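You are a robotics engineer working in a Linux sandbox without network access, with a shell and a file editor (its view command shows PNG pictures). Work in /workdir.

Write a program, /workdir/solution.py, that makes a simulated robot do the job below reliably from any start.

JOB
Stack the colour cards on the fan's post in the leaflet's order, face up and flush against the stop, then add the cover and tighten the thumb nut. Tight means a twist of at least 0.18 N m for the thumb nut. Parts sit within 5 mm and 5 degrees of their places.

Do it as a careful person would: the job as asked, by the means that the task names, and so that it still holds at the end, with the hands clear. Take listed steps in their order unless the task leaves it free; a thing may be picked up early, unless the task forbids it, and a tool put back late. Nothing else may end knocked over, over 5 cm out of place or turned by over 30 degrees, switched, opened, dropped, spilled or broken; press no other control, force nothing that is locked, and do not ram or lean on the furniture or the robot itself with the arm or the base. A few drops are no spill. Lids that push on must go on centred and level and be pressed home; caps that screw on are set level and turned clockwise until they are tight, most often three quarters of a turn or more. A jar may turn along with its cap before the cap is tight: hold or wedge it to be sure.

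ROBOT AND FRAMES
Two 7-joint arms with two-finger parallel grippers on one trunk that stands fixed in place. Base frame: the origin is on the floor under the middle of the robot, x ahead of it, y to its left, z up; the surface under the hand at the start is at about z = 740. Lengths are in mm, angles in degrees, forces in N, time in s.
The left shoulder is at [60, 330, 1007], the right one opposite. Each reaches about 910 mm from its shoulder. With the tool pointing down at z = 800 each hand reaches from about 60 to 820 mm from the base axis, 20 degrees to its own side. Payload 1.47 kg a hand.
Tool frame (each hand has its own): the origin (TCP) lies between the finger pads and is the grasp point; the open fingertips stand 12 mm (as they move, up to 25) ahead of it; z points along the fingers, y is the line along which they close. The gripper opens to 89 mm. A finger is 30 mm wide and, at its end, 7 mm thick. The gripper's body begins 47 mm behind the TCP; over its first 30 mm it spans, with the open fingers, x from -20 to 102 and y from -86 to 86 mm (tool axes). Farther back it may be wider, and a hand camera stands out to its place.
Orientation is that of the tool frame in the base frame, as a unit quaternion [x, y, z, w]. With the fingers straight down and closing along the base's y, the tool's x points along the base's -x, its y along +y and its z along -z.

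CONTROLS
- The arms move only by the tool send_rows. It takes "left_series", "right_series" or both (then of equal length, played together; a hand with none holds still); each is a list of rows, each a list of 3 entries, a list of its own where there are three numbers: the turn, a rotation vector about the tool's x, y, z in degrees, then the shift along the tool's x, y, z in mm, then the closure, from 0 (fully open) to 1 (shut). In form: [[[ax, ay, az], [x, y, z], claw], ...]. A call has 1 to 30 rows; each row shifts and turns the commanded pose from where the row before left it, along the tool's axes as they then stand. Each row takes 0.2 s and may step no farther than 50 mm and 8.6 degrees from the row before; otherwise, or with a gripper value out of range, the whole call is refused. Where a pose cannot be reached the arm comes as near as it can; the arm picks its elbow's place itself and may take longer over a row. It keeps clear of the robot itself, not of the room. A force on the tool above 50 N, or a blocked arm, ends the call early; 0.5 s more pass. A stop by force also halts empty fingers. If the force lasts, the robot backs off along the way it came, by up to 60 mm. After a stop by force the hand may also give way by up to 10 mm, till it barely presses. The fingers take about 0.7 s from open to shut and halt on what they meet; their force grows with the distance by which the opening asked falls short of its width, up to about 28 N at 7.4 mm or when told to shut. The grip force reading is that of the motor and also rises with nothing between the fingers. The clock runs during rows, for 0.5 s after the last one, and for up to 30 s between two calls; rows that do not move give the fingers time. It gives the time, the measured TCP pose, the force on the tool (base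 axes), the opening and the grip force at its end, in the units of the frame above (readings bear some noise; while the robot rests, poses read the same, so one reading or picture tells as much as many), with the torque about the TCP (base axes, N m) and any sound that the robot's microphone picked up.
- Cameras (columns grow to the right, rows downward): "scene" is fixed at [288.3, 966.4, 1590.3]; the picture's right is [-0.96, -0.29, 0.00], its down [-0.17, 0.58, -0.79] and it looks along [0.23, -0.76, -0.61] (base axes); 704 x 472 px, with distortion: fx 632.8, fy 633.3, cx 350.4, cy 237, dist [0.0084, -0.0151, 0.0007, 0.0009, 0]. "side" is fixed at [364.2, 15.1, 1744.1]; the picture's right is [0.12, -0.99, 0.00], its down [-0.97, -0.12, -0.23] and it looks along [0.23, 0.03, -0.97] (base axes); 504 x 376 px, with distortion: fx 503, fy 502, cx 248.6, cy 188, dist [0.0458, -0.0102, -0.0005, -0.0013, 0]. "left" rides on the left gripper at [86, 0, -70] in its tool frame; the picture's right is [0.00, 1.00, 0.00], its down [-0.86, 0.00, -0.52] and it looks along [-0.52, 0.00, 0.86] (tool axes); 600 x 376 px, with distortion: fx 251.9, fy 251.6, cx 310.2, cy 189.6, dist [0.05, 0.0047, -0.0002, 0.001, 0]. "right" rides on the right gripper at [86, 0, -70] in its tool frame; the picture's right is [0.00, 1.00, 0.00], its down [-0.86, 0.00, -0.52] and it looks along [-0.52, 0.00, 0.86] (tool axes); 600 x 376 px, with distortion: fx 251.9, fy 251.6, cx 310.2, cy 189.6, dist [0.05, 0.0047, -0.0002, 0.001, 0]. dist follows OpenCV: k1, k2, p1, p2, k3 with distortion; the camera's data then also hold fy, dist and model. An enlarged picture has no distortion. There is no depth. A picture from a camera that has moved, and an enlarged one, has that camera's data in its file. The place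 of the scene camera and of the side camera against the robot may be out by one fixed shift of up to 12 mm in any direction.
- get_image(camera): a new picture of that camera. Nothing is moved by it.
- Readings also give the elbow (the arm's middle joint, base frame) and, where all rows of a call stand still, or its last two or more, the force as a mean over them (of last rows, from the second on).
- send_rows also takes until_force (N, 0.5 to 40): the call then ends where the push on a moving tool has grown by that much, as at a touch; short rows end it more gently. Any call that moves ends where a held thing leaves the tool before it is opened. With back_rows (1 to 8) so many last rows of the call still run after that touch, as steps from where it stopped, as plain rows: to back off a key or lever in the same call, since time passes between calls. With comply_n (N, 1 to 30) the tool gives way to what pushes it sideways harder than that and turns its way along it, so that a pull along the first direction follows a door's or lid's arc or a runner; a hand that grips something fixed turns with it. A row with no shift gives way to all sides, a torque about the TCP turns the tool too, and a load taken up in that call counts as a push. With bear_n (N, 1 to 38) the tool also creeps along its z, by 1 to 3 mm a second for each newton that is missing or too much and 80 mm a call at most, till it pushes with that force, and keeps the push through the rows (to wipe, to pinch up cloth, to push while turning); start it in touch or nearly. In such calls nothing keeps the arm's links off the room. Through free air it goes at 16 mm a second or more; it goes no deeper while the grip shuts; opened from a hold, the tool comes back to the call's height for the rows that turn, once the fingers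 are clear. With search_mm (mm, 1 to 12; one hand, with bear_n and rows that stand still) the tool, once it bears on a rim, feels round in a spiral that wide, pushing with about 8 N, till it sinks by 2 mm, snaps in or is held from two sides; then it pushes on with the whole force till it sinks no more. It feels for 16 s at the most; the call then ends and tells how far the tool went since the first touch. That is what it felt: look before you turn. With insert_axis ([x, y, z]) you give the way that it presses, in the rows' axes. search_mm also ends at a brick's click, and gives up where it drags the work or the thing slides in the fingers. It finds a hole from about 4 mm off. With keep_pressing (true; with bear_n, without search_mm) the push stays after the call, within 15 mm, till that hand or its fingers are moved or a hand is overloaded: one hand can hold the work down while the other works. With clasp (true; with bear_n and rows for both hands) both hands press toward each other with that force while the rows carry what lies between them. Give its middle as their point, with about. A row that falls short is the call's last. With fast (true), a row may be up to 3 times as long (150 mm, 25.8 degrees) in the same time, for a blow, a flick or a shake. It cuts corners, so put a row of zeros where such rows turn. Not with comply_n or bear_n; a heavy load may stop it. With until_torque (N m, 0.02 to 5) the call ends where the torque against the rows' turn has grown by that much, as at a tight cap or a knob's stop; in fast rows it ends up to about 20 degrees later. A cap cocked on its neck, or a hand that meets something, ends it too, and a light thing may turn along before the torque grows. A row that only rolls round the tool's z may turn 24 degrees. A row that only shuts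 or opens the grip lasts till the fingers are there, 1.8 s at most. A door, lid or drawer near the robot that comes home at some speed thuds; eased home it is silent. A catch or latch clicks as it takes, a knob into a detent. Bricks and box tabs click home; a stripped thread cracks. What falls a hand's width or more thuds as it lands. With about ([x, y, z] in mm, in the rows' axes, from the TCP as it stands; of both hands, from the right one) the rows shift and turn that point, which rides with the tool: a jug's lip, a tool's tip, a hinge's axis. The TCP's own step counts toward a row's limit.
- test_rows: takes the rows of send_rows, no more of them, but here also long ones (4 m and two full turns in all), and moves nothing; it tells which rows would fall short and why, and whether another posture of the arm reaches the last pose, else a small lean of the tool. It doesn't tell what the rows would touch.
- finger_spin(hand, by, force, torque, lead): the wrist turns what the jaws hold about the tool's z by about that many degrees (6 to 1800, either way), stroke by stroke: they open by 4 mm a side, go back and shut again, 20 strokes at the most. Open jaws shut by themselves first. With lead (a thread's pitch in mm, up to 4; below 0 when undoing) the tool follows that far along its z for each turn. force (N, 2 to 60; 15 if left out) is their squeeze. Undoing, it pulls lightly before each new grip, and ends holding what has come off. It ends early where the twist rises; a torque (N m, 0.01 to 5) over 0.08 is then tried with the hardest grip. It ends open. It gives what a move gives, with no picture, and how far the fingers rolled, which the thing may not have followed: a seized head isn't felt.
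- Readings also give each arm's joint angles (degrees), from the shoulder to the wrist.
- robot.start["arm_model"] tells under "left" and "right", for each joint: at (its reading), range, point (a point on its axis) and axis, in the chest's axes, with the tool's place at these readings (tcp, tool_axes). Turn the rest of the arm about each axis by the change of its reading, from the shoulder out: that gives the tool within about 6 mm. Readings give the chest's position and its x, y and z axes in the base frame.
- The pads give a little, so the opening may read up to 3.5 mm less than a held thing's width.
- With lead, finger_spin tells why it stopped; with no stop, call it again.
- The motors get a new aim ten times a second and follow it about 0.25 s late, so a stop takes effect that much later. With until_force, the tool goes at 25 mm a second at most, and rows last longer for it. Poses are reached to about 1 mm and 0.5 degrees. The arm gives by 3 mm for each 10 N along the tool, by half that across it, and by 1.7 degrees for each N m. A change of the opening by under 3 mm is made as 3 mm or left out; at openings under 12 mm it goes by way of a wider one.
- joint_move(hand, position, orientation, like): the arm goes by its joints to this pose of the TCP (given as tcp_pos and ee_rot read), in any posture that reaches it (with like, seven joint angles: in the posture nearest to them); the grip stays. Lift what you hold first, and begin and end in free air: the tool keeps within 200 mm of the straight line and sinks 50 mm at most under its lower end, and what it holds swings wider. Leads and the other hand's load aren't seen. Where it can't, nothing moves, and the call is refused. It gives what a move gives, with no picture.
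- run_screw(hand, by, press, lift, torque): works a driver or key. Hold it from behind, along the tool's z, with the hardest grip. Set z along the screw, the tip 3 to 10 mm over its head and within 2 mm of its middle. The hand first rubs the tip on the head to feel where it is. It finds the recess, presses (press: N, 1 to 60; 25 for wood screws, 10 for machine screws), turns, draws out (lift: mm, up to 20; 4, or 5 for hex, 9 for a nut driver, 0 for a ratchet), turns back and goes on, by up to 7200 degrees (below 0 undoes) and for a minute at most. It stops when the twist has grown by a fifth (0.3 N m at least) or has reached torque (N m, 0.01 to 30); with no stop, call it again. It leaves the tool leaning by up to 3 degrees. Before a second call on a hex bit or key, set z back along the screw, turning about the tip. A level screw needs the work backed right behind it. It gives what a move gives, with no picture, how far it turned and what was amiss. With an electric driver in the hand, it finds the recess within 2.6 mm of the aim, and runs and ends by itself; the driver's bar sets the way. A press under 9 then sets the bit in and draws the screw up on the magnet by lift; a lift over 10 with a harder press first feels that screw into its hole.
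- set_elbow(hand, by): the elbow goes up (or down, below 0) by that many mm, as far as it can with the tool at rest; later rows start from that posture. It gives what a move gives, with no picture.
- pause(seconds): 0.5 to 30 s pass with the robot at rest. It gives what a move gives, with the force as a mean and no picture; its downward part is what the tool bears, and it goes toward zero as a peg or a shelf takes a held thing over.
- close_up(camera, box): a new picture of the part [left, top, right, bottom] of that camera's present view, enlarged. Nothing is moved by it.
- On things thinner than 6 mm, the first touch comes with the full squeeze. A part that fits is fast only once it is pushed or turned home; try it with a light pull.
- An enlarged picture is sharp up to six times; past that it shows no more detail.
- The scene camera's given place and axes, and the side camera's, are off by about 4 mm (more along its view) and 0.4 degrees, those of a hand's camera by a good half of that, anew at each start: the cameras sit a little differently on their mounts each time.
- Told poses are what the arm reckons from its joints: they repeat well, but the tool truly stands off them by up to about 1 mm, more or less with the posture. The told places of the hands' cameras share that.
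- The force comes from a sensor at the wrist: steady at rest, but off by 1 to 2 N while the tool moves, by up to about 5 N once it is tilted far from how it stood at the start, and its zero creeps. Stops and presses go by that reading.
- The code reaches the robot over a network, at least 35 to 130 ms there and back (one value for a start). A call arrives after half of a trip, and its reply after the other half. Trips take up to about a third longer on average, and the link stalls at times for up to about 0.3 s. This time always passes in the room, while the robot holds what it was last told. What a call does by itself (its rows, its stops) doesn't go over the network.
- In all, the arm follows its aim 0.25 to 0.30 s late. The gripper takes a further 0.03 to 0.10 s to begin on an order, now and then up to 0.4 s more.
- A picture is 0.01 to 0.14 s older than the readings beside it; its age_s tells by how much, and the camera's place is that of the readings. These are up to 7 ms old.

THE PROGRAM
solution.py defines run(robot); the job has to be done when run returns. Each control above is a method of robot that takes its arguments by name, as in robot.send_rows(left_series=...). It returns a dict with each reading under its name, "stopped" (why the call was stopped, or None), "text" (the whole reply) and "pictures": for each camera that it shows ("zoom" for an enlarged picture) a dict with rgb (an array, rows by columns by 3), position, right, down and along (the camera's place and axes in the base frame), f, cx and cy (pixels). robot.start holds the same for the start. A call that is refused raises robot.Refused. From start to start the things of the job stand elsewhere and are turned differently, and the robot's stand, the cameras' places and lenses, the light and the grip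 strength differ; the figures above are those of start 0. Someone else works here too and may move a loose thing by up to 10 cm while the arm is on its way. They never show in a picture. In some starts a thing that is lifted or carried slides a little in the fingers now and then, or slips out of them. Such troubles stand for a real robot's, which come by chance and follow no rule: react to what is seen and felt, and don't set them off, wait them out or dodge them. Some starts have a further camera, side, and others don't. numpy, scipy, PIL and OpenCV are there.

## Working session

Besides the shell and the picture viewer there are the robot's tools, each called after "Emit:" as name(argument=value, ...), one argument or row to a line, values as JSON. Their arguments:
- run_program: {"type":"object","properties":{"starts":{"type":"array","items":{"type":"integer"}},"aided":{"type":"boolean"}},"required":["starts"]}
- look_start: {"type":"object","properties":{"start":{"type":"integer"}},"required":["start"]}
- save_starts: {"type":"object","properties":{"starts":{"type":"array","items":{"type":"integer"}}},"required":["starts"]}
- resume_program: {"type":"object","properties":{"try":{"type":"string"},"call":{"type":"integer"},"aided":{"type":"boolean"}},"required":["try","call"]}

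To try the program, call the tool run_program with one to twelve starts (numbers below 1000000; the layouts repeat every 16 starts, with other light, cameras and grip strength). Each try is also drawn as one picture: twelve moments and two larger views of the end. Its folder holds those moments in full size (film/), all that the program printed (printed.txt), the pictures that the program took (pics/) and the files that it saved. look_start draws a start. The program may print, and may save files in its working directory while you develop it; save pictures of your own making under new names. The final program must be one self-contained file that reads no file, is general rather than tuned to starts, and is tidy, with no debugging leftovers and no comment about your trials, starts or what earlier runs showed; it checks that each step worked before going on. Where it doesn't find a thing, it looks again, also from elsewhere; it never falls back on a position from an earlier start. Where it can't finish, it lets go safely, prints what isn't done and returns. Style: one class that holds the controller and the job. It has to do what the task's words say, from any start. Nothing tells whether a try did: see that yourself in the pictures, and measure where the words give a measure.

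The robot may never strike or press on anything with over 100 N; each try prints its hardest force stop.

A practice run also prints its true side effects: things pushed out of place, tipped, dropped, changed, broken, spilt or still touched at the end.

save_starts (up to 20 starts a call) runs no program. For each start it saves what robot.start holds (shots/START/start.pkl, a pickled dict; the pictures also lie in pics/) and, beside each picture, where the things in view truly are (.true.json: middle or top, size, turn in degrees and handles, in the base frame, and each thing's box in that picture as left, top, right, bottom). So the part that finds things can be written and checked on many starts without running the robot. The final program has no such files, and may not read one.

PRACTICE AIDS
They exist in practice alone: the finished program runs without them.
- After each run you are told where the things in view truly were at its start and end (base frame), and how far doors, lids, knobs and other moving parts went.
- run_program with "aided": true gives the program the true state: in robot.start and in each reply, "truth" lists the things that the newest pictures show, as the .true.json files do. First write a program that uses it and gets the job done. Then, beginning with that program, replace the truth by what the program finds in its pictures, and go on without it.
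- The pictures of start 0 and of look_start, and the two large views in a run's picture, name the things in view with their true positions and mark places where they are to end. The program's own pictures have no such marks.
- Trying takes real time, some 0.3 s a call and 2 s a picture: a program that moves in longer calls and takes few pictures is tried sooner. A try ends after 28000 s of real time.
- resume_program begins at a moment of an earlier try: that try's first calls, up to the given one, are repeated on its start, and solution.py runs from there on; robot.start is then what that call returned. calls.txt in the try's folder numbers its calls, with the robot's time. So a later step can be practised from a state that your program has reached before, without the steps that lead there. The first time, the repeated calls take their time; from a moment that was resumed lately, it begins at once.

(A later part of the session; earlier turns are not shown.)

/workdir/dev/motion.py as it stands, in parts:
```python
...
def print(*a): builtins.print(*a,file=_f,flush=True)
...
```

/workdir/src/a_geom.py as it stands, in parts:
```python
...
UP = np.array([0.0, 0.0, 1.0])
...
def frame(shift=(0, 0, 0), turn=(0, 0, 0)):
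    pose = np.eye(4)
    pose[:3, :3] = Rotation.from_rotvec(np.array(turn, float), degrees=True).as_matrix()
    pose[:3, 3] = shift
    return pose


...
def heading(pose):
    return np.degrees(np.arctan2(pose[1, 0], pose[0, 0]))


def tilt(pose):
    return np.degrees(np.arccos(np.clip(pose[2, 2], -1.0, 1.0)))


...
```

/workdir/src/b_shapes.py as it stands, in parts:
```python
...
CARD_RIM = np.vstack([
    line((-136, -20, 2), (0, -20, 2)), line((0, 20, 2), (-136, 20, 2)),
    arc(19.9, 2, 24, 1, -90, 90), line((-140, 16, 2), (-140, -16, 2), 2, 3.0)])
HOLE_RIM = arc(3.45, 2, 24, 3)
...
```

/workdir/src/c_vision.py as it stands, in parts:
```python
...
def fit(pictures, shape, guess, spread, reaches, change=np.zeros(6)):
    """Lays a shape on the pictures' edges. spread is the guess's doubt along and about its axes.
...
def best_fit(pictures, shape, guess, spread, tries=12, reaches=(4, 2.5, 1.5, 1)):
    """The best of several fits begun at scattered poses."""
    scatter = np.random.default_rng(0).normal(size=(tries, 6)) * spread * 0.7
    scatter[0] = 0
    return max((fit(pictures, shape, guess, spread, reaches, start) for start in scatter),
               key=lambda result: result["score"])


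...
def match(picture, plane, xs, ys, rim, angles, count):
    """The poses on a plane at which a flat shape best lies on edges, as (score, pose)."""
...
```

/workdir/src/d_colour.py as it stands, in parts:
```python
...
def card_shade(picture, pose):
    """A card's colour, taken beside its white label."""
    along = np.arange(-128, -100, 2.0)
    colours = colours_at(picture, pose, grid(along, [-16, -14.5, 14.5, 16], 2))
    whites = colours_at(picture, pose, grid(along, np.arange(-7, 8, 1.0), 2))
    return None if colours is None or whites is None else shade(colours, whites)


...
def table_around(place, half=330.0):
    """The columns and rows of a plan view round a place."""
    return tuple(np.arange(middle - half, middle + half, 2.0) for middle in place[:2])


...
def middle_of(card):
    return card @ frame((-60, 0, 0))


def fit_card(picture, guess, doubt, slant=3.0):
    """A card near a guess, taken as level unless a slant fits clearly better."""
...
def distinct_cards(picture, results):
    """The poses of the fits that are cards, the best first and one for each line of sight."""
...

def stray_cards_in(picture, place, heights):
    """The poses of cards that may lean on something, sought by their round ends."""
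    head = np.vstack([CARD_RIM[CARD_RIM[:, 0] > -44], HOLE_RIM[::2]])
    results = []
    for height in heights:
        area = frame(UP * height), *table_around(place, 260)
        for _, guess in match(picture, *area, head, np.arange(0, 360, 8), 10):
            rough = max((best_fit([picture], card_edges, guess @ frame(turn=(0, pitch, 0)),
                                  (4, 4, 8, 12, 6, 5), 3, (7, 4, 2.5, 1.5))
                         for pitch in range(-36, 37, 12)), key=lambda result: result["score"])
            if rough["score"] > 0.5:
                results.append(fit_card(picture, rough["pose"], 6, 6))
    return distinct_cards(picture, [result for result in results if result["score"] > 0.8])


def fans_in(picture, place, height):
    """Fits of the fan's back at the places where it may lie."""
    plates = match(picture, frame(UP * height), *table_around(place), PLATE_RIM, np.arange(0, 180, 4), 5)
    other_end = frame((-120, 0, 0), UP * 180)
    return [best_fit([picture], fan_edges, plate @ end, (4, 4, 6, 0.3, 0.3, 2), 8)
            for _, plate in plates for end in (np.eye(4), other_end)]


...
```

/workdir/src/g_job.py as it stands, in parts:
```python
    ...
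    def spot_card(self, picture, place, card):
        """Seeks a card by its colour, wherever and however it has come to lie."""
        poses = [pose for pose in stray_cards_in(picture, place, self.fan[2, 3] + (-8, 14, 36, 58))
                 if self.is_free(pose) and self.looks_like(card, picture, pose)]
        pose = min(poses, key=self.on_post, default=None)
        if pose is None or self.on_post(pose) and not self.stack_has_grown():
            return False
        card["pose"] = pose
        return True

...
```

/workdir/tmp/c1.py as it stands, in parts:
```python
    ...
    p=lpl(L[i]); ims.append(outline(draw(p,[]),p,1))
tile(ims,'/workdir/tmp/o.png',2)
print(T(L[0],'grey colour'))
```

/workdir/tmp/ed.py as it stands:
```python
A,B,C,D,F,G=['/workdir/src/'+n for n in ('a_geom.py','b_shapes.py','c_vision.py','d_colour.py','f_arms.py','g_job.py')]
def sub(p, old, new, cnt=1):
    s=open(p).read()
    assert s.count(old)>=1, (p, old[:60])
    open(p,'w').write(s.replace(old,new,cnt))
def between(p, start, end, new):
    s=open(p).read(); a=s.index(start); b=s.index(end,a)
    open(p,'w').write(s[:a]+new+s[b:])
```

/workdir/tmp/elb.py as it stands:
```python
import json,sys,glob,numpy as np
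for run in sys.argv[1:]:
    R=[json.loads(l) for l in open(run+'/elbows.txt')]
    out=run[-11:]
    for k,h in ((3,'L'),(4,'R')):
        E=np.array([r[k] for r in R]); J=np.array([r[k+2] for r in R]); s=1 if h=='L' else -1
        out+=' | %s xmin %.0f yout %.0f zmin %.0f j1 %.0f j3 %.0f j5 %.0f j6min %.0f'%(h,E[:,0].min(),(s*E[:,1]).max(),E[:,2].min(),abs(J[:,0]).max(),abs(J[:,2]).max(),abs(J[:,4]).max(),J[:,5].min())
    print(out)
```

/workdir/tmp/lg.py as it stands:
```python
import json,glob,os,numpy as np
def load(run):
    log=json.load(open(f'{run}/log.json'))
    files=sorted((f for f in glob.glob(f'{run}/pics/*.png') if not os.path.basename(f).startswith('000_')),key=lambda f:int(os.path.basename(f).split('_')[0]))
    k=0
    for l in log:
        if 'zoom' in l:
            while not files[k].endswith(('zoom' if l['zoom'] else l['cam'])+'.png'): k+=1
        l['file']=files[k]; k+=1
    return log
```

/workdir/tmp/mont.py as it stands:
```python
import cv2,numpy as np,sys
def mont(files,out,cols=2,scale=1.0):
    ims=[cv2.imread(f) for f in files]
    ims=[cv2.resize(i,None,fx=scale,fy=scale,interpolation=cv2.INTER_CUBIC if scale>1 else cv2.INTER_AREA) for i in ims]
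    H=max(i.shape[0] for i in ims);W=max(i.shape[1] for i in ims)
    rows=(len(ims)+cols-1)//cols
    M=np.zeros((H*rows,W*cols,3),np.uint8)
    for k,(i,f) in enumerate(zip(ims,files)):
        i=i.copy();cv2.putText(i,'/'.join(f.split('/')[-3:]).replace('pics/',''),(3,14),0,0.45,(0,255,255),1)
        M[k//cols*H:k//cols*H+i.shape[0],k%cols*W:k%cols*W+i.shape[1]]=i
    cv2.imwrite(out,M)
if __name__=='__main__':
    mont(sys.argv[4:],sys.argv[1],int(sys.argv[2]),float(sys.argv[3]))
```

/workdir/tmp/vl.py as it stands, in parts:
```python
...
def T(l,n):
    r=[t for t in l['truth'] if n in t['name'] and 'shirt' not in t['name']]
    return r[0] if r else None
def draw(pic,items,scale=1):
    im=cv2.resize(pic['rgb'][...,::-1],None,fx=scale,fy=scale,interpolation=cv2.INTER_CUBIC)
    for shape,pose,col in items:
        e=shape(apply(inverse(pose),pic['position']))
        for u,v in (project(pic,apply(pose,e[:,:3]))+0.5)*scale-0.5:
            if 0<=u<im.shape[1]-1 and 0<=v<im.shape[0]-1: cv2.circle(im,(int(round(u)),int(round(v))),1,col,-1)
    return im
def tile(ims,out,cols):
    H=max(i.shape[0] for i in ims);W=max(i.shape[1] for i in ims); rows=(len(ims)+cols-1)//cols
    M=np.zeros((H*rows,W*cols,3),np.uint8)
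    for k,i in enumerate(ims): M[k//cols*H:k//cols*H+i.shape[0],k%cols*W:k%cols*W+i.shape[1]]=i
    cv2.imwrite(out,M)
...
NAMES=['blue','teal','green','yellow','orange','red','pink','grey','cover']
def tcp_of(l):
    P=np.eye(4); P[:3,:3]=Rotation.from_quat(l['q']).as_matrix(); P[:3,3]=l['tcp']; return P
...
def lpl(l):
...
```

```bash
cd /workdir && grep -h "DROP\|left the tool" runs/019_*/out.txt | cut -c1-130; python3 tmp/elb.py runs/019_*; n=$(grep -n "DROP" runs/019_start47/out.txt | tail -1 | cut -d: -f1); tail -n +$((n-2)) runs/019_start47/out.txt | grep -v "^ *#" | cut -c1-210 | head -50
```

```text
   ** DROP 2 at 4/6 <620.9 -63.4 853.1 h90.6 t179.8> TRUE green [648.0, -122.0, 767.0] y-90.0 t0
   ** DROP 3 at 2/7 <510.3 180.7 852.6 h90.4 t179.9> TRUE yellow [486.0, 238.0, 763.0] y-90.0 t0
   ** DROP 6 at 3/7 <566.0 145.0 852.7 h90.3 t179.7> TRUE pink [561.0, 188.0, 763.0] y-91.0 t0
   ** DROP 0 at 2/5 <515.6 -117.6 853.7 h90.6 t179.8> TRUE blue [506.0, -199.0, 763.0] y-92.0 t0
   ** DROP 2 at 1/6 <628.9 -163.7 855.0 h90.2 t179.2> TRUE green [646.0, -203.0, 763.0] y-91.0 t0
   ** DROP 6 at 7/7 <533.7 1.9 853.6 h91.8 t179.9> TRUE pink [499.0, 55.0, 770.0] y-88.0 t56
   ** DROP 1 at 2/7 <661.7 181.5 852.5 h90.2 t179.8> TRUE teal [675.0, 245.0, 763.0] y-89.0 t0
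   ** DROP 7 at 6/6 <629.7 1.3 851.9 h91.1 t179.6> TRUE grey [591.0, -67.0, 774.0] y-88.0 t61
   ** DROP 1 at 1/7 <669.8 316.5 853.2 h90.0 t179.7> TRUE teal [675.0, 343.0, 763.0] y-89.0 t0
   ** DROP 3 at 1/7 <546.7 315.6 852.8 h89.7 t179.9> TRUE yellow [539.0, 331.0, 763.0] y-90.0 t0
   ** DROP 6 at 5/7 <623.7 172.0 852.7 h90.6 t179.8> TRUE pink [598.0, 234.0, 762.0] y-114.0 t9
   ** DROP 7 at 5/6 <615.4 67.7 852.4 h90.6 t179.7> TRUE grey [585.0, 15.0, 762.0] y-84.0 t9
  ** DROP 9 at 3/4 <597.2 117.3 853.3 h89.8 t179.8> TRUE nut [542.0, 88.0, 759.0] y27.0 t0
   ** DROP 0 at 5/6 <475.5 17.6 852.3 h90.8 t179.7> TRUE blue [469.0, -52.0, 783.0] y-96.0 t21
  ** DROP 9 at 1/4 <381.0 30.5 852.5 h89.9 t179.8> TRUE nut [348.0, 13.0, 759.0] y-150.0 t0
   ** DROP 3 at 5/7 <603.9 23.5 853.0 h90.7 t179.7> TRUE yellow [581.0, 66.0, 763.0] y-88.0 t14
   ** DROP 5 at 3/6 <654.0 -146.7 853.3 h90.6 t179.8> TRUE red [664.0, -199.0, 763.0] y-90.0 t0
  ** DROP 9 at 2/4 <568.5 -34.7 853.5 h89.8 t179.8> TRUE nut [509.0, -59.0, 759.0] y148.0 t0
   ** DROP 0 at 1/6 <508.7 -263.5 852.9 h90.3 t180.0> TRUE blue [507.0, -293.0, 763.0] y-90.0 t0
   ** DROP 3 at 7/7 <530.5 -98.1 852.2 h91.5 t179.9> TRUE yellow [499.0, -45.0, 766.0] y-89.0 t40
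   ** DROP 3 at 1/7 <446.5 117.9 853.4 h90.3 t179.7> TRUE yellow [438.0, 134.0, 763.0] y-90.0 t0
   ** DROP 7 at 4/6 <498.4 -163.7 852.6 h90.8 t179.7> TRUE grey [469.0, -229.0, 761.0] y-90.0 t5
  ** DROP 9 at 3/3 <530.0 -61.7 852.4 h89.8 t179.8> TRUE nut [491.0, -84.0, 761.0] y-95.0 t23
   ** DROP 2 at 3/6 <690.6 -96.4 852.7 h90.6 t179.8> TRUE green [717.0, -149.0, 763.0] y-90.0 t0
   ** DROP 4 at 2/7 <714.8 181.5 853.4 h89.8 t179.9> TRUE orange [747.0, 244.0, 763.0] y-91.0 t0
  ** DROP 9 at 2/3 <599.9 32.4 853.2 h89.6 t180.0> TRUE nut [547.0, 24.0, 759.0] y-21.0 t0
   ** DROP 0 at 1/6 <607.5 -114.4 853.3 h89.8 t179.8> TRUE blue [607.0, -139.0, 763.0] y-92.0 t0
   ** DROP 8 at 3/3 <630.2 58.3 852.6 h90.9 t172.1> TRUE cover [690.0, 59.0, 759.0] y-90.0 t15
019_start32 | L xmin 36 yout 418 zmin 1110 j1 61 j3 47 j5 34 j6min 30 | R xmin 46 yout 370 zmin 1164 j1 31 j3 31 j5 58 j6min 31
019_start35 | L xmin 38 yout 413 zmin 1207 j1 61 j3 41 j5 17 j6min 28 | R xmin 46 yout 414 zmin 1201 j1 64 j3 39 j5 59 j6min 30
019_start36 | L xmin 44 yout 476 zmin 1115 j1 175 j3 129 j5 41 j6min 34 | R xmin 45 yout 411 zmin 1101 j1 80 j3 53 j5 58 j6min 35
019_start37 | L xmin -21 yout 535 zmin 1093 j1 80 j3 43 j5 32 j6min 28 | R xmin 49 yout 344 zmin 1086 j1 37 j3 29 j5 55 j6min 38
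019_start38 | L xmin 15 yout 492 zmin 1212 j1 84 j3 68 j5 58 j6min 25 | R xmin 45 yout 341 zmin 1210 j1 38 j3 33 j5 55 j6min 26
019_start39 | L xmin 41 yout 340 zmin 1103 j1 33 j3 42 j5 63 j6min 30 | R xmin 1 yout 493 zmin 1080 j1 76 j3 45 j5 27 j6min 34
019_start42 | L xmin 41 yout 335 zmin 1195 j1 34 j3 26 j5 61 j6min 29 | R xmin -12 yout 500 zmin 1212 j1 75 j3 73 j5 109 j6min 16
019_start43 | L xmin 46 yout 344 zmin 1194 j1 40 j3 37 j5 62 j6min 5 | R xmin 17 yout 461 zmin 1179 j1 79 j3 44 j5 22 j6min 27
019_start46 | L xmin 46 yout 388 zmin 1116 j1 87 j3 91 j5 150 j6min 8 | R xmin 27 yout 373 zmin 1062 j1 38 j3 34 j5 58 j6min 34
019_start47 | L xmin -3 yout 392 zmin 1085 j1 35 j3 36 j5 21 j6min 28 | R xmin 45 yout 408 zmin 1088 j1 55 j3 49 j5 56 j6min 36
  take_card[left card<735.1 131.7 763.8 h89.7 t0.1> <-48.6 0.0 17.4 h0.0 t172.0>] -> <50.7 0.0 10.3 h-0.1 t172.0>
  thread [left <50.7 0.0 10.3 h-0.1 t172.0>] t=371
   ** DROP 8 at 3/3 <630.2 58.3 852.6 h90.9 t172.1> TRUE cover [690.0, 59.0, 759.0] y-90.0 t15
   card_in_hand[left <50.7 0.0 10.3 h-0.1 t172.0>] -> None
  thread -> False
  find_card [card<629.5 107.1 835.4 h91.0 t0.0>] t=375
    .stray_cards_in -> [<629.1 131.6 795.9 h91.4 t1.8> <689.9 120.1 754.3 h95.2 t20.8>]
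   spot_card[pic [630.57  97.09] card<689.9 120.1 754.3 h95.2 t20.8>] -> True TRUE cover [690.0, 59.0, 759.0] y-90.0 t15
   .fit_card -> fit<689.7 120.7 758.0 h95.2 t19.5> s0.81 [0.74 1.   0.44 1.  ] v1.00
  find_card -> None TRUE cover [690.0, 59.0, 759.0] y-90.0 t15
  choose_grip[card<689.7 120.7 758.0 h95.2 t19.5> [52]] -> [left 40 <-36.6 0.0 17.4 h0.0 t172.0>]
   .fit_card -> fit<690.0 121.4 758.1 h92.8 t19.5> s0.81 [0.75 1.   0.36 1.  ] v1.00
  sight_card[left card<690.0 121.4 758.1 h92.8 t19.5>] -> True TRUE cover [690.0, 59.0, 759.0] y-90.0 t15
  ! 396.0 left at <690.8 74.7 809.3 h91.6 t168.1> aim <685.9 73.9 786.1 h91.5 t167.2> op 62.3 F [-5.1, 6.1, 30.1]  [] J [20.7, 49.8, 7.2, 71.1, -20.5, 57.8, 127.0]
   .fit_card -> fit<690.2 121.0 758.6 h89.7 t0.0> s0.83 [0.99 1.   0.09 0.58] v1.00
  sight_card[left card<690.2 121.0 758.6 h89.7 t0.0>] -> True TRUE cover [690.0, 59.0, 759.0] y-90.0 t15
   ! 403.3 left at <692.0 75.7 811.5 h90.9 t170.8> aim <690.1 84.3 776.0 h89.7 t172.0> op 47.9 F [-2.1, 0.2, 4.8] stopped in row 3 (left hand): the force on the tool changed by as much as was asked; the command
  take_card[left card<690.2 121.0 758.6 h89.7 t0.0> <-36.6 0.0 17.4 h0.0 t172.0>] -> None
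  choose_grip[card<690.2 121.0 758.6 h89.7 t0.0> [52 40]] -> [left 65 <-61.6 0.0 17.4 h0.0 t172.0>]
   .fit_card -> fit<689.8 120.0 756.5 h89.8 t0.0> s0.87 [1.   0.96 0.18 0.75] v1.00
  sight_card[left card<689.8 120.0 756.5 h89.8 t0.0>] -> True TRUE cover [690.0, 59.0, 759.0] y-90.0 t15
   .fit_card -> fit<690.2 120.1 758.3 h89.8 t11.1> s0.91 [0.96 1.   0.64 1.  ] v1.00
  sight_card[left card<690.2 120.1 758.3 h89.8 t11.1>] -> True TRUE cover [690.0, 59.0, 759.0] y-90.0 t15
   ! 419.0 left at <690.5 58.2 792.8 h88.9 t169.3> aim <686.6 58.6 775.7 h88.2 t166.2> op 50.4 F [0.8, -0.1, 3.7] stopped in row 5 (left hand): the force on the tool changed by as much as was asked; the command
  take_card[left card<690.2 120.1 758.3 h89.8 t11.1> <-61.6 0.0 17.4 h0.0 t172.0>] -> None
  choose_grip[card<690.2 120.1 758.3 h89.8 t11.1> [52 40 65]] -> [left 78 <-74.6 0.0 17.4 h0.0 t172.0>]
   .fit_card -> fit<689.6 120.5 759.2 h89.9 t11.7> s0.82 [0.81 1.   0.73 1.  ] v0.87
  sight_card[left card<689.6 120.5 759.2 h89.9 t11.7>] -> True TRUE cover [689.0, 59.0, 759.0] y-90.0 t15
   .fit_card -> fit<689.7 120.4 759.4 h89.9 t13.5> s0.86 [0.83 1.   1.   1.  ] v0.89
  sight_card[left card<689.7 120.4 759.4 h89.9 t13.5>] -> True TRUE cover [690.0, 59.0, 759.0] y-90.0 t15
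   ! 438.4 left at <682.2 45.7 799.1 h88.3 t165.5> aim <685.5 45.7 776.1 h88.0 t164.4> op 49.0 F [1.8, -0.5, 1.8] stopped in row 3 (left hand): the force on the tool changed by as much as was asked; the command
  take_card[left card<689.7 120.4 759.4 h89.9 t13.5> <-74.6 0.0 17.4 h0.0 t172.0>] -> None
  choose_grip[card<689.7 120.4 759.4 h89.9 t13.5> [52 40 65 78]] -> [left 78 <-78.0 0.0 15.7 h0.0 t180.0>]
   .fit_card -> fit<689.4 120.9 759.8 h90.0 t13.2> s0.97 [0.94 1.   1.   1.  ] v1.00
  sight_card[left card<689.4 120.9 759.8 h90.0 t13.2>] -> True TRUE cover [690.0, 59.0, 759.0] y-90.0 t15
   .fit_card -> fit<689.5 120.9 759.4 h90.1 t13.9> s0.96 [0.97 1.   1.   1.  ] v0.92
  sight_card[left card<689.5 120.9 759.4 h90.1 t13.9>] -> True TRUE cover [690.0, 59.0, 759.0] y-90.0 t15
   ! 452.0 left at <681.9 42.8 797.0 h90.1 t166.7> aim <686.0 42.9 774.5 h90.1 t166.1> op 47.9 F [1.7, -0.4, 0.8] stopped in row 3 (left hand): the force on the tool changed by as much as was asked; the command
  take_card[left card<689.5 120.9 759.4 h90.1 t13.9> <-78.0 0.0 15.7 h0.0 t180.0>] -> None
  choose_grip[card<689.5 120.9 759.4 h90.1 t13.9> [52 40 65 78 78]] -> [left 65 <-65.0 0.0 15.7 h0.0 t180.0>]
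   .fit_card -> fit<689.5 121.6 760.3 h91.8 t13.6> s0.97 [0.96 1.   1.   1.  ] v1.00
  sight_card[left card<689.5 121.6 760.3 h91.8 t13.6>] -> True TRUE cover [692.0, 60.0, 760.0] y-88.0 t15
   .fit_card -> fit<689.8 121.4 759.7 h91.7 t14.0> s1.00 [1. 1. 1. 1.] v1.00
  sight_card[left card<689.8 121.4 759.7 h91.7 t14.0>] -> True TRUE cover [692.0, 60.0, 760.0] y-88.0 t15
   ! 465.7 left at <683.6 56.1 798.5 h91.8 t166.5> aim <687.9 56.4 775.3 h91.7 t166.0> op 47.9 F [1.5, 0.0, 0.3] stopped in row 3 (left hand): the force on the tool changed by as much as was asked; the commande
  take_card[left card<689.8 121.4 759.7 h91.7 t14.0> <-65.0 0.0 15.7 h0.0 t180.0>] -> None
  choose_grip[card<689.8 121.4 759.7 h91.7 t14.0> [52 40 65 78 78 65]] -> [left 52 <-48.6 0.0 17.4 h0.0 t172.0>]
   .fit_card -> fit<689.3 122.3 760.3 h93.5 t15.8> s0.86 [0.74 1.   1.   1.  ] v1.00
  sight_card[left card<689.3 122.3 760.3 h93.5 t15.8>] -> True TRUE cover [693.0, 61.0, 760.0] y-86.0 t18
   .fit_card -> fit<689.8 122.1 759.8 h93.2 t15.2> s0.87 [0.79 1.   0.73 1.  ] v1.00
```

```bash
cd /workdir/tmp && cat > c4.py <<'E'
from vl import *
import re
ims=[]
for s in (35,36,42,47):
    run=f'/workdir/runs/019_start{s}'; L=load(run); txt=open(run+'/out.txt').read()
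    i=int(re.search(r'#(\d+) ',txt[txt.rindex('** DROP'):]).group(1)); print(s,i,L[i]['call'],L[i]['stacked'],L[i]['cam'], T(L[i],NAMES[L[i]['stacked']]))
    for j in (i,i+1):
        p=lpl(L[j]); ims.append(draw(p,[],2)[0:420,340:860])
tile(ims,'/workdir/tmp/o.png',4)
im=cv2.imread('/workdir/tmp/o.png'); cv2.imwrite('/workdir/tmp/o.png',cv2.resize(im,None,fx=.75,fy=.75,interpolation=cv2.INTER_AREA))
E
python3 c4.py; grep -l "left the tool" /workdir/runs/*/out.txt; grep -h -B3 "left the tool" /workdir/runs/01[1-4]*/out.txt | cut -c1-170
```

```text
35 63 264 6 left {'name': 'pink colour card', 'centre': [499.0, 55.0, 770.0], 'size': [160.0, 40.0, 4.0], 'yaw': -88.0, 'tilt': 56, 'foot_top_z': [752.0, 788.0]}
36 68 292 7 left {'name': 'grey colour card', 'centre': [591.0, -67.0, 774.0], 'size': [160.0, 40.0, 4.0], 'yaw': -88.0, 'tilt': 61, 'foot_top_z': [751.0, 798.0]}
42 41 174 3 right {'name': 'yellow colour card', 'centre': [499.0, -45.0, 766.0], 'size': [160.0, 40.0, 4.0], 'yaw': -89.0, 'tilt': 40, 'foot_top_z': [752.0, 781.0]}
47 71 294 8 left {'name': 'fan cover', 'centre': [690.0, 59.0, 759.0], 'size': [160.0, 40.0, 4.0], 'yaw': -90.0, 'tilt': 15, 'foot_top_z': [752.0, 766.0]}
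/workdir/runs/011_start22/out.txt
/workdir/runs/014_start9/out.txt
/workdir/runs/016_start9/out.txt
red 0 right 0 8 span 518 169.4
   home left 173.2 [-18.5, -14.9, 0.5, 133.8, 0.1, 61.0, 71.9]
   grip 40.0 expected [-7.8 -0.1 18.6] lift [-7.5  0.6 18.3] -90.0 0 40.0
   182.3 right [481.5  46.  847.9] far 0.5 op 29.9 F [-0.2, 0.2, 0.0] stopped in row 6 (right hand): the held thing left the tool; the commanded pose is now the [] [33.5,
--
  .fit_nut -> fit<492.8 -53.5 761.5 h-120.0 t0.2> s0.96 [1.   0.82 0.   0.  ] v1.00
 measure_nut[left <492.5 -53.2 780.6 h89.5 t180.0>] -> True nut<492.8 -53.5 761.5 h-120.0 t0.2> gap -44.7 TRUE nut [493.0, -52.0, 759.0] y159.0 t0
 nut_grip[1] -> [left <492.8 -53.5 780.7 h89.5 t180.0>]
 ! 578.1 left at <492.9 -53.4 853.7 h89.6 t179.7> aim <492.9 -53.7 853.6 h89.5 t179.9> op 11.5 F [-0.2, 0.2, 0.3] stopped in row 3 (left hand): the held thing left the to
```

View /workdir/tmp/o.png

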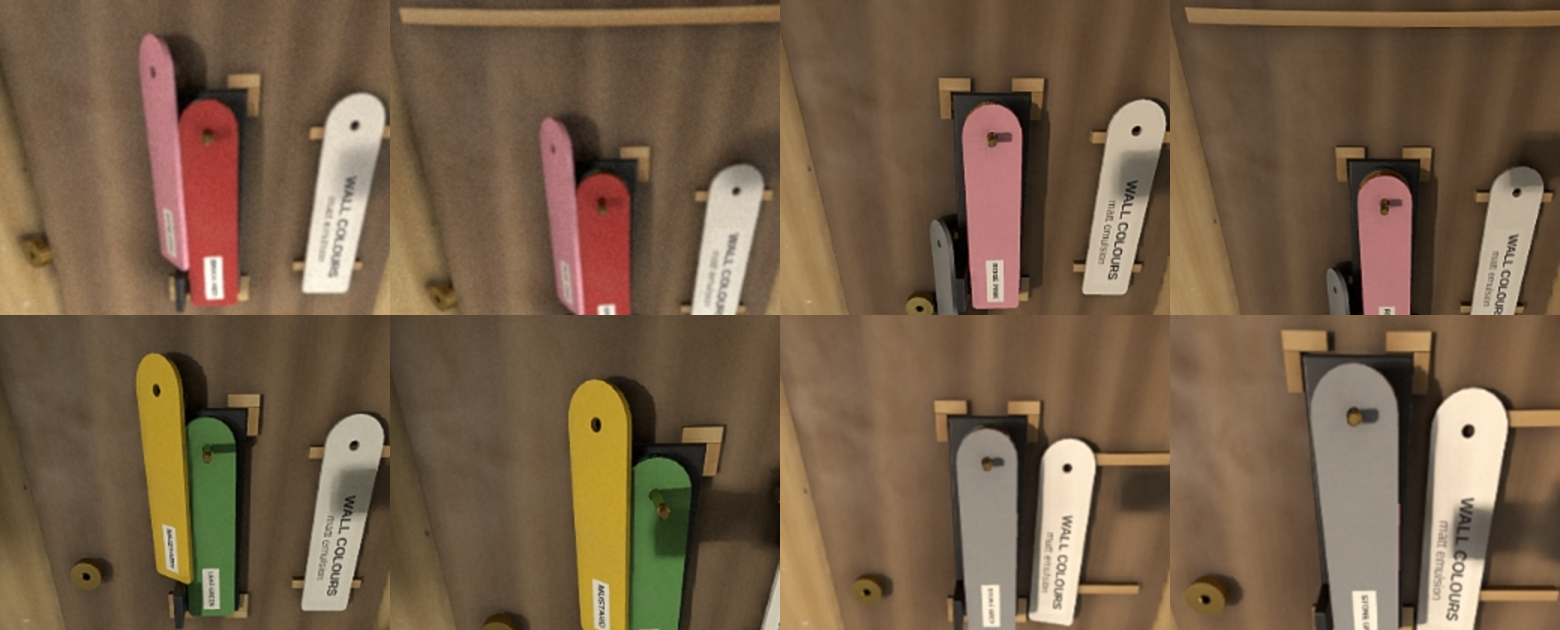

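```bash
cd /workdir/tmp && python3 - <<'E'
from ed import *
between(D,'def stray_cards_in(','def fans_in(','''def stray_cards_in(picture, place, fan):
    """The poses of cards that may lie on something or lean on the fan, sought by their round ends."""
    head = np.vstack([CARD_RIM[CARD_RIM[:, 0] > -44], HOLE_RIM[::2]])
    areas = [(frame(UP * (fan[2, 3] + z)), *table_around(place, 260), 10) for z in (-8, 14, 36, 58)]
    areas += [(fan @ frame((-60, 32 * side, 9), (-roll * side, 0, 0)), np.arange(-220, 220, 2.0),
               np.arange(-50, 50, 2.0), 3) for side in (1, -1) for roll in (38, 58)]
    results = []
    for *area, count in areas:
        for _, guess in match(picture, *area, head, np.arange(0, 360, 8), count):
            rough = max((best_fit([picture], card_edges, guess @ frame(turn=(0, pitch, 0)),
                                  (4, 4, 8, 12, 6, 5), 3, (7, 4, 2.5, 1.5))
                         for pitch in range(-36, 37, 12)), key=lambda result: result["score"])
            if rough["score"] > 0.5:
                results.append(fit_card(picture, rough["pose"], 6, 6))
    return distinct_cards(picture, [result for result in results if result["score"] > 0.8])


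''')
sub(G,'stray_cards_in(picture, place, self.fan[2, 3] + (-8, 14, 36, 58))','stray_cards_in(picture, place, self.fan)')
E
cat > c5.py <<'E'
from vl import *
from multiprocessing import Pool
jobs=[]
for s,i0,n in ((35,63,20),(36,68,20),(42,41,1),(47,71,1)):
    run=f'/workdir/runs/019_start{s}'; L=load(run); st=pickle.load(open(run+'/state_prepare_0.pkl','rb'))
    for i in range(i0,min(i0+n,len(L))):
        l=L[i]; k=l['stacked']
        t=[t for t in l['truth'] if NAMES[k] in t['name'] and 'shirt' not in t['name']]
        if t: jobs.append((run,i,l,k,t[0],[c['shade'] for c in st['cards']],st['fan']))
def f(j):
    run,i,l,k,t,shades,fan=j; p=lpl(l); t0=time.time()
    poses=stray_cards_in(p,np.array(l['tcp']),fan)
    out='%s %d %s tcp %s yaw %.0f | %.0fs'%(run[-7:],i,NAMES[k],np.round(l['tcp']),heading(tcp_of(l)),time.time()-t0)
    for pose in poses:
        sh=card_shade(p,pose)
        e=np.linalg.norm(middle_of(pose)[:3,3]-t['centre'])
        d=np.linalg.norm(np.array(shades)-sh,axis=1) if sh is not None else np.ones(9)
        if d.argmin()==k or e<15:
            r=fit([p],card_edges,pose,(1,1,1,1,1,1),(1,))
            out+=' [%s %s e%.0f t%.0f s%.2f d%.3f]'%('OK' if e<12 else 'BAD',NAMES[d.argmin()],e,tilt(pose),r['score'],d[k])
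    return out
if __name__=='__main__':
    with Pool(2) as P:
        for r in P.imap(f,jobs): print(r,flush=True)
E
OMP_NUM_THREADS=1 timeout 570 python3 c5.py
```

```text
start35 63 pink tcp [534.  43. 990.] yaw 90 | 15s [OK pink e3 t55 s1.00 d0.017]
start35 64 pink tcp [531.  90. 990.] yaw 90 | 14s [OK pink e3 t55 s0.98 d0.021]
start35 65 pink tcp [ 531. -130.  990.] yaw 90 | 14s
start35 66 pink tcp [532. 299. 990.] yaw 90 | 16s [OK pink e4 t55 s0.93 d0.038]
start35 67 pink tcp [401.  90. 990.] yaw 90 | 15s [OK pink e0 t55 s0.92 d0.004]
start35 68 pink tcp [534.  44. 990.] yaw -90 | 14s [OK pink e3 t55 s0.99 d0.013]
start35 69 pink tcp [531.  90. 989.] yaw -90 | 13s [OK pink e7 t54 s0.97 d0.010]
start35 70 pink tcp [ 532. -130.  991.] yaw -90 | 15s [OK pink e4 t55 s0.97 d0.019]
start35 71 pink tcp [532. 300. 991.] yaw -90 | 14s
start35 72 pink tcp [401.  90. 991.] yaw -90 | 15s [OK pink e4 t54 s0.88 d0.009]
start35 73 pink tcp [535.  44. 950.] yaw 0 | 14s
start35 74 pink tcp [532.  90. 951.] yaw -0 | 13s
start35 75 pink tcp [ 531. -130.  950.] yaw -0 | 13s
start35 76 pink tcp [532. 300. 950.] yaw -0 | 12s
start35 77 pink tcp [400.  89. 950.] yaw 0 | 13s [OK blue e0 t56 s0.87 d1.000]
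start35 78 pink tcp [ 535.   44. 1030.] yaw 150 | 13s [OK pink e2 t55 s1.00 d0.005]
start35 79 pink tcp [ 531.   90. 1030.] yaw 150 | 13s [OK pink e4 t55 s1.00 d0.005]
start35 80 pink tcp [ 530. -130. 1030.] yaw 150 | 13s
start35 81 pink tcp [ 532.  299. 1030.] yaw 150 | 14s [OK pink e1 t55 s1.00 d0.011]
start35 82 pink tcp [ 402.   89. 1030.] yaw 150 | 14s [OK pink e3 t53 s1.00 d0.004]
start36 68 grey tcp [630.  44. 990.] yaw 90 | 13s [BAD grey e25 t59 s0.95 d0.017]
start36 69 grey tcp [628.  89. 990.] yaw 90 | 14s [BAD grey e26 t59 s0.92 d0.015]
start36 70 grey tcp [ 628. -132.  992.] yaw 90 | 11s
start36 71 grey tcp [628. 300. 990.] yaw 90 | 16s [BAD grey e34 t59 s0.90 d0.026]
start36 72 grey tcp [499.  90. 990.] yaw 90 | 14s [OK grey e6 t60 s0.94 d0.008]
start36 73 grey tcp [630.  44. 989.] yaw -90 | 15s [BAD grey e122 t86 s0.85 d0.056]
start36 74 grey tcp [628.  90. 990.] yaw -90 | 12s
start36 75 grey tcp [ 629. -130.  990.] yaw -90 | 14s [BAD grey e26 t58 s0.93 d0.010]
start36 76 grey tcp [628. 300. 991.] yaw -90 | 15s
start36 77 grey tcp [497.  90. 990.] yaw -90 | 13s
start36 78 grey tcp [630.  45. 950.] yaw 0 | 11s
start36 79 grey tcp [628.  90. 951.] yaw -0 | 12s
start36 80 grey tcp [ 628. -130.  950.] yaw -0 | 11s
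start36 81 grey tcp [628. 300. 950.] yaw -0 | 12s
start36 82 grey tcp [498.  90. 950.] yaw 0 | 10s
start36 83 grey tcp [ 629. -130. 1030.] yaw 150 | 13s [OK grey e3 t60 s0.99 d0.003]
start36 84 grey tcp [ 628.  301. 1029.] yaw 150 | 14s [BAD grey e118 t75 s0.96 d0.059] [BAD grey e23 t58 s0.94 d0.005]
start36 85 grey tcp [ 498.   90. 1030.] yaw 150 | 14s [OK grey e10 t59 s0.97 d0.008]
start36 86 grey tcp [601. -75. 920.] yaw 150 | 13s [OK grey e2 t60 s0.98 d0.008]
start42 41 yellow tcp [531. -57. 990.] yaw 90 | 14s [OK yellow e1 t40 s0.99 d0.009]
start47 71 cover tcp [631.  97. 989.] yaw 90 | 13s [OK cover e2 t0 s0.93 d0.012]
```

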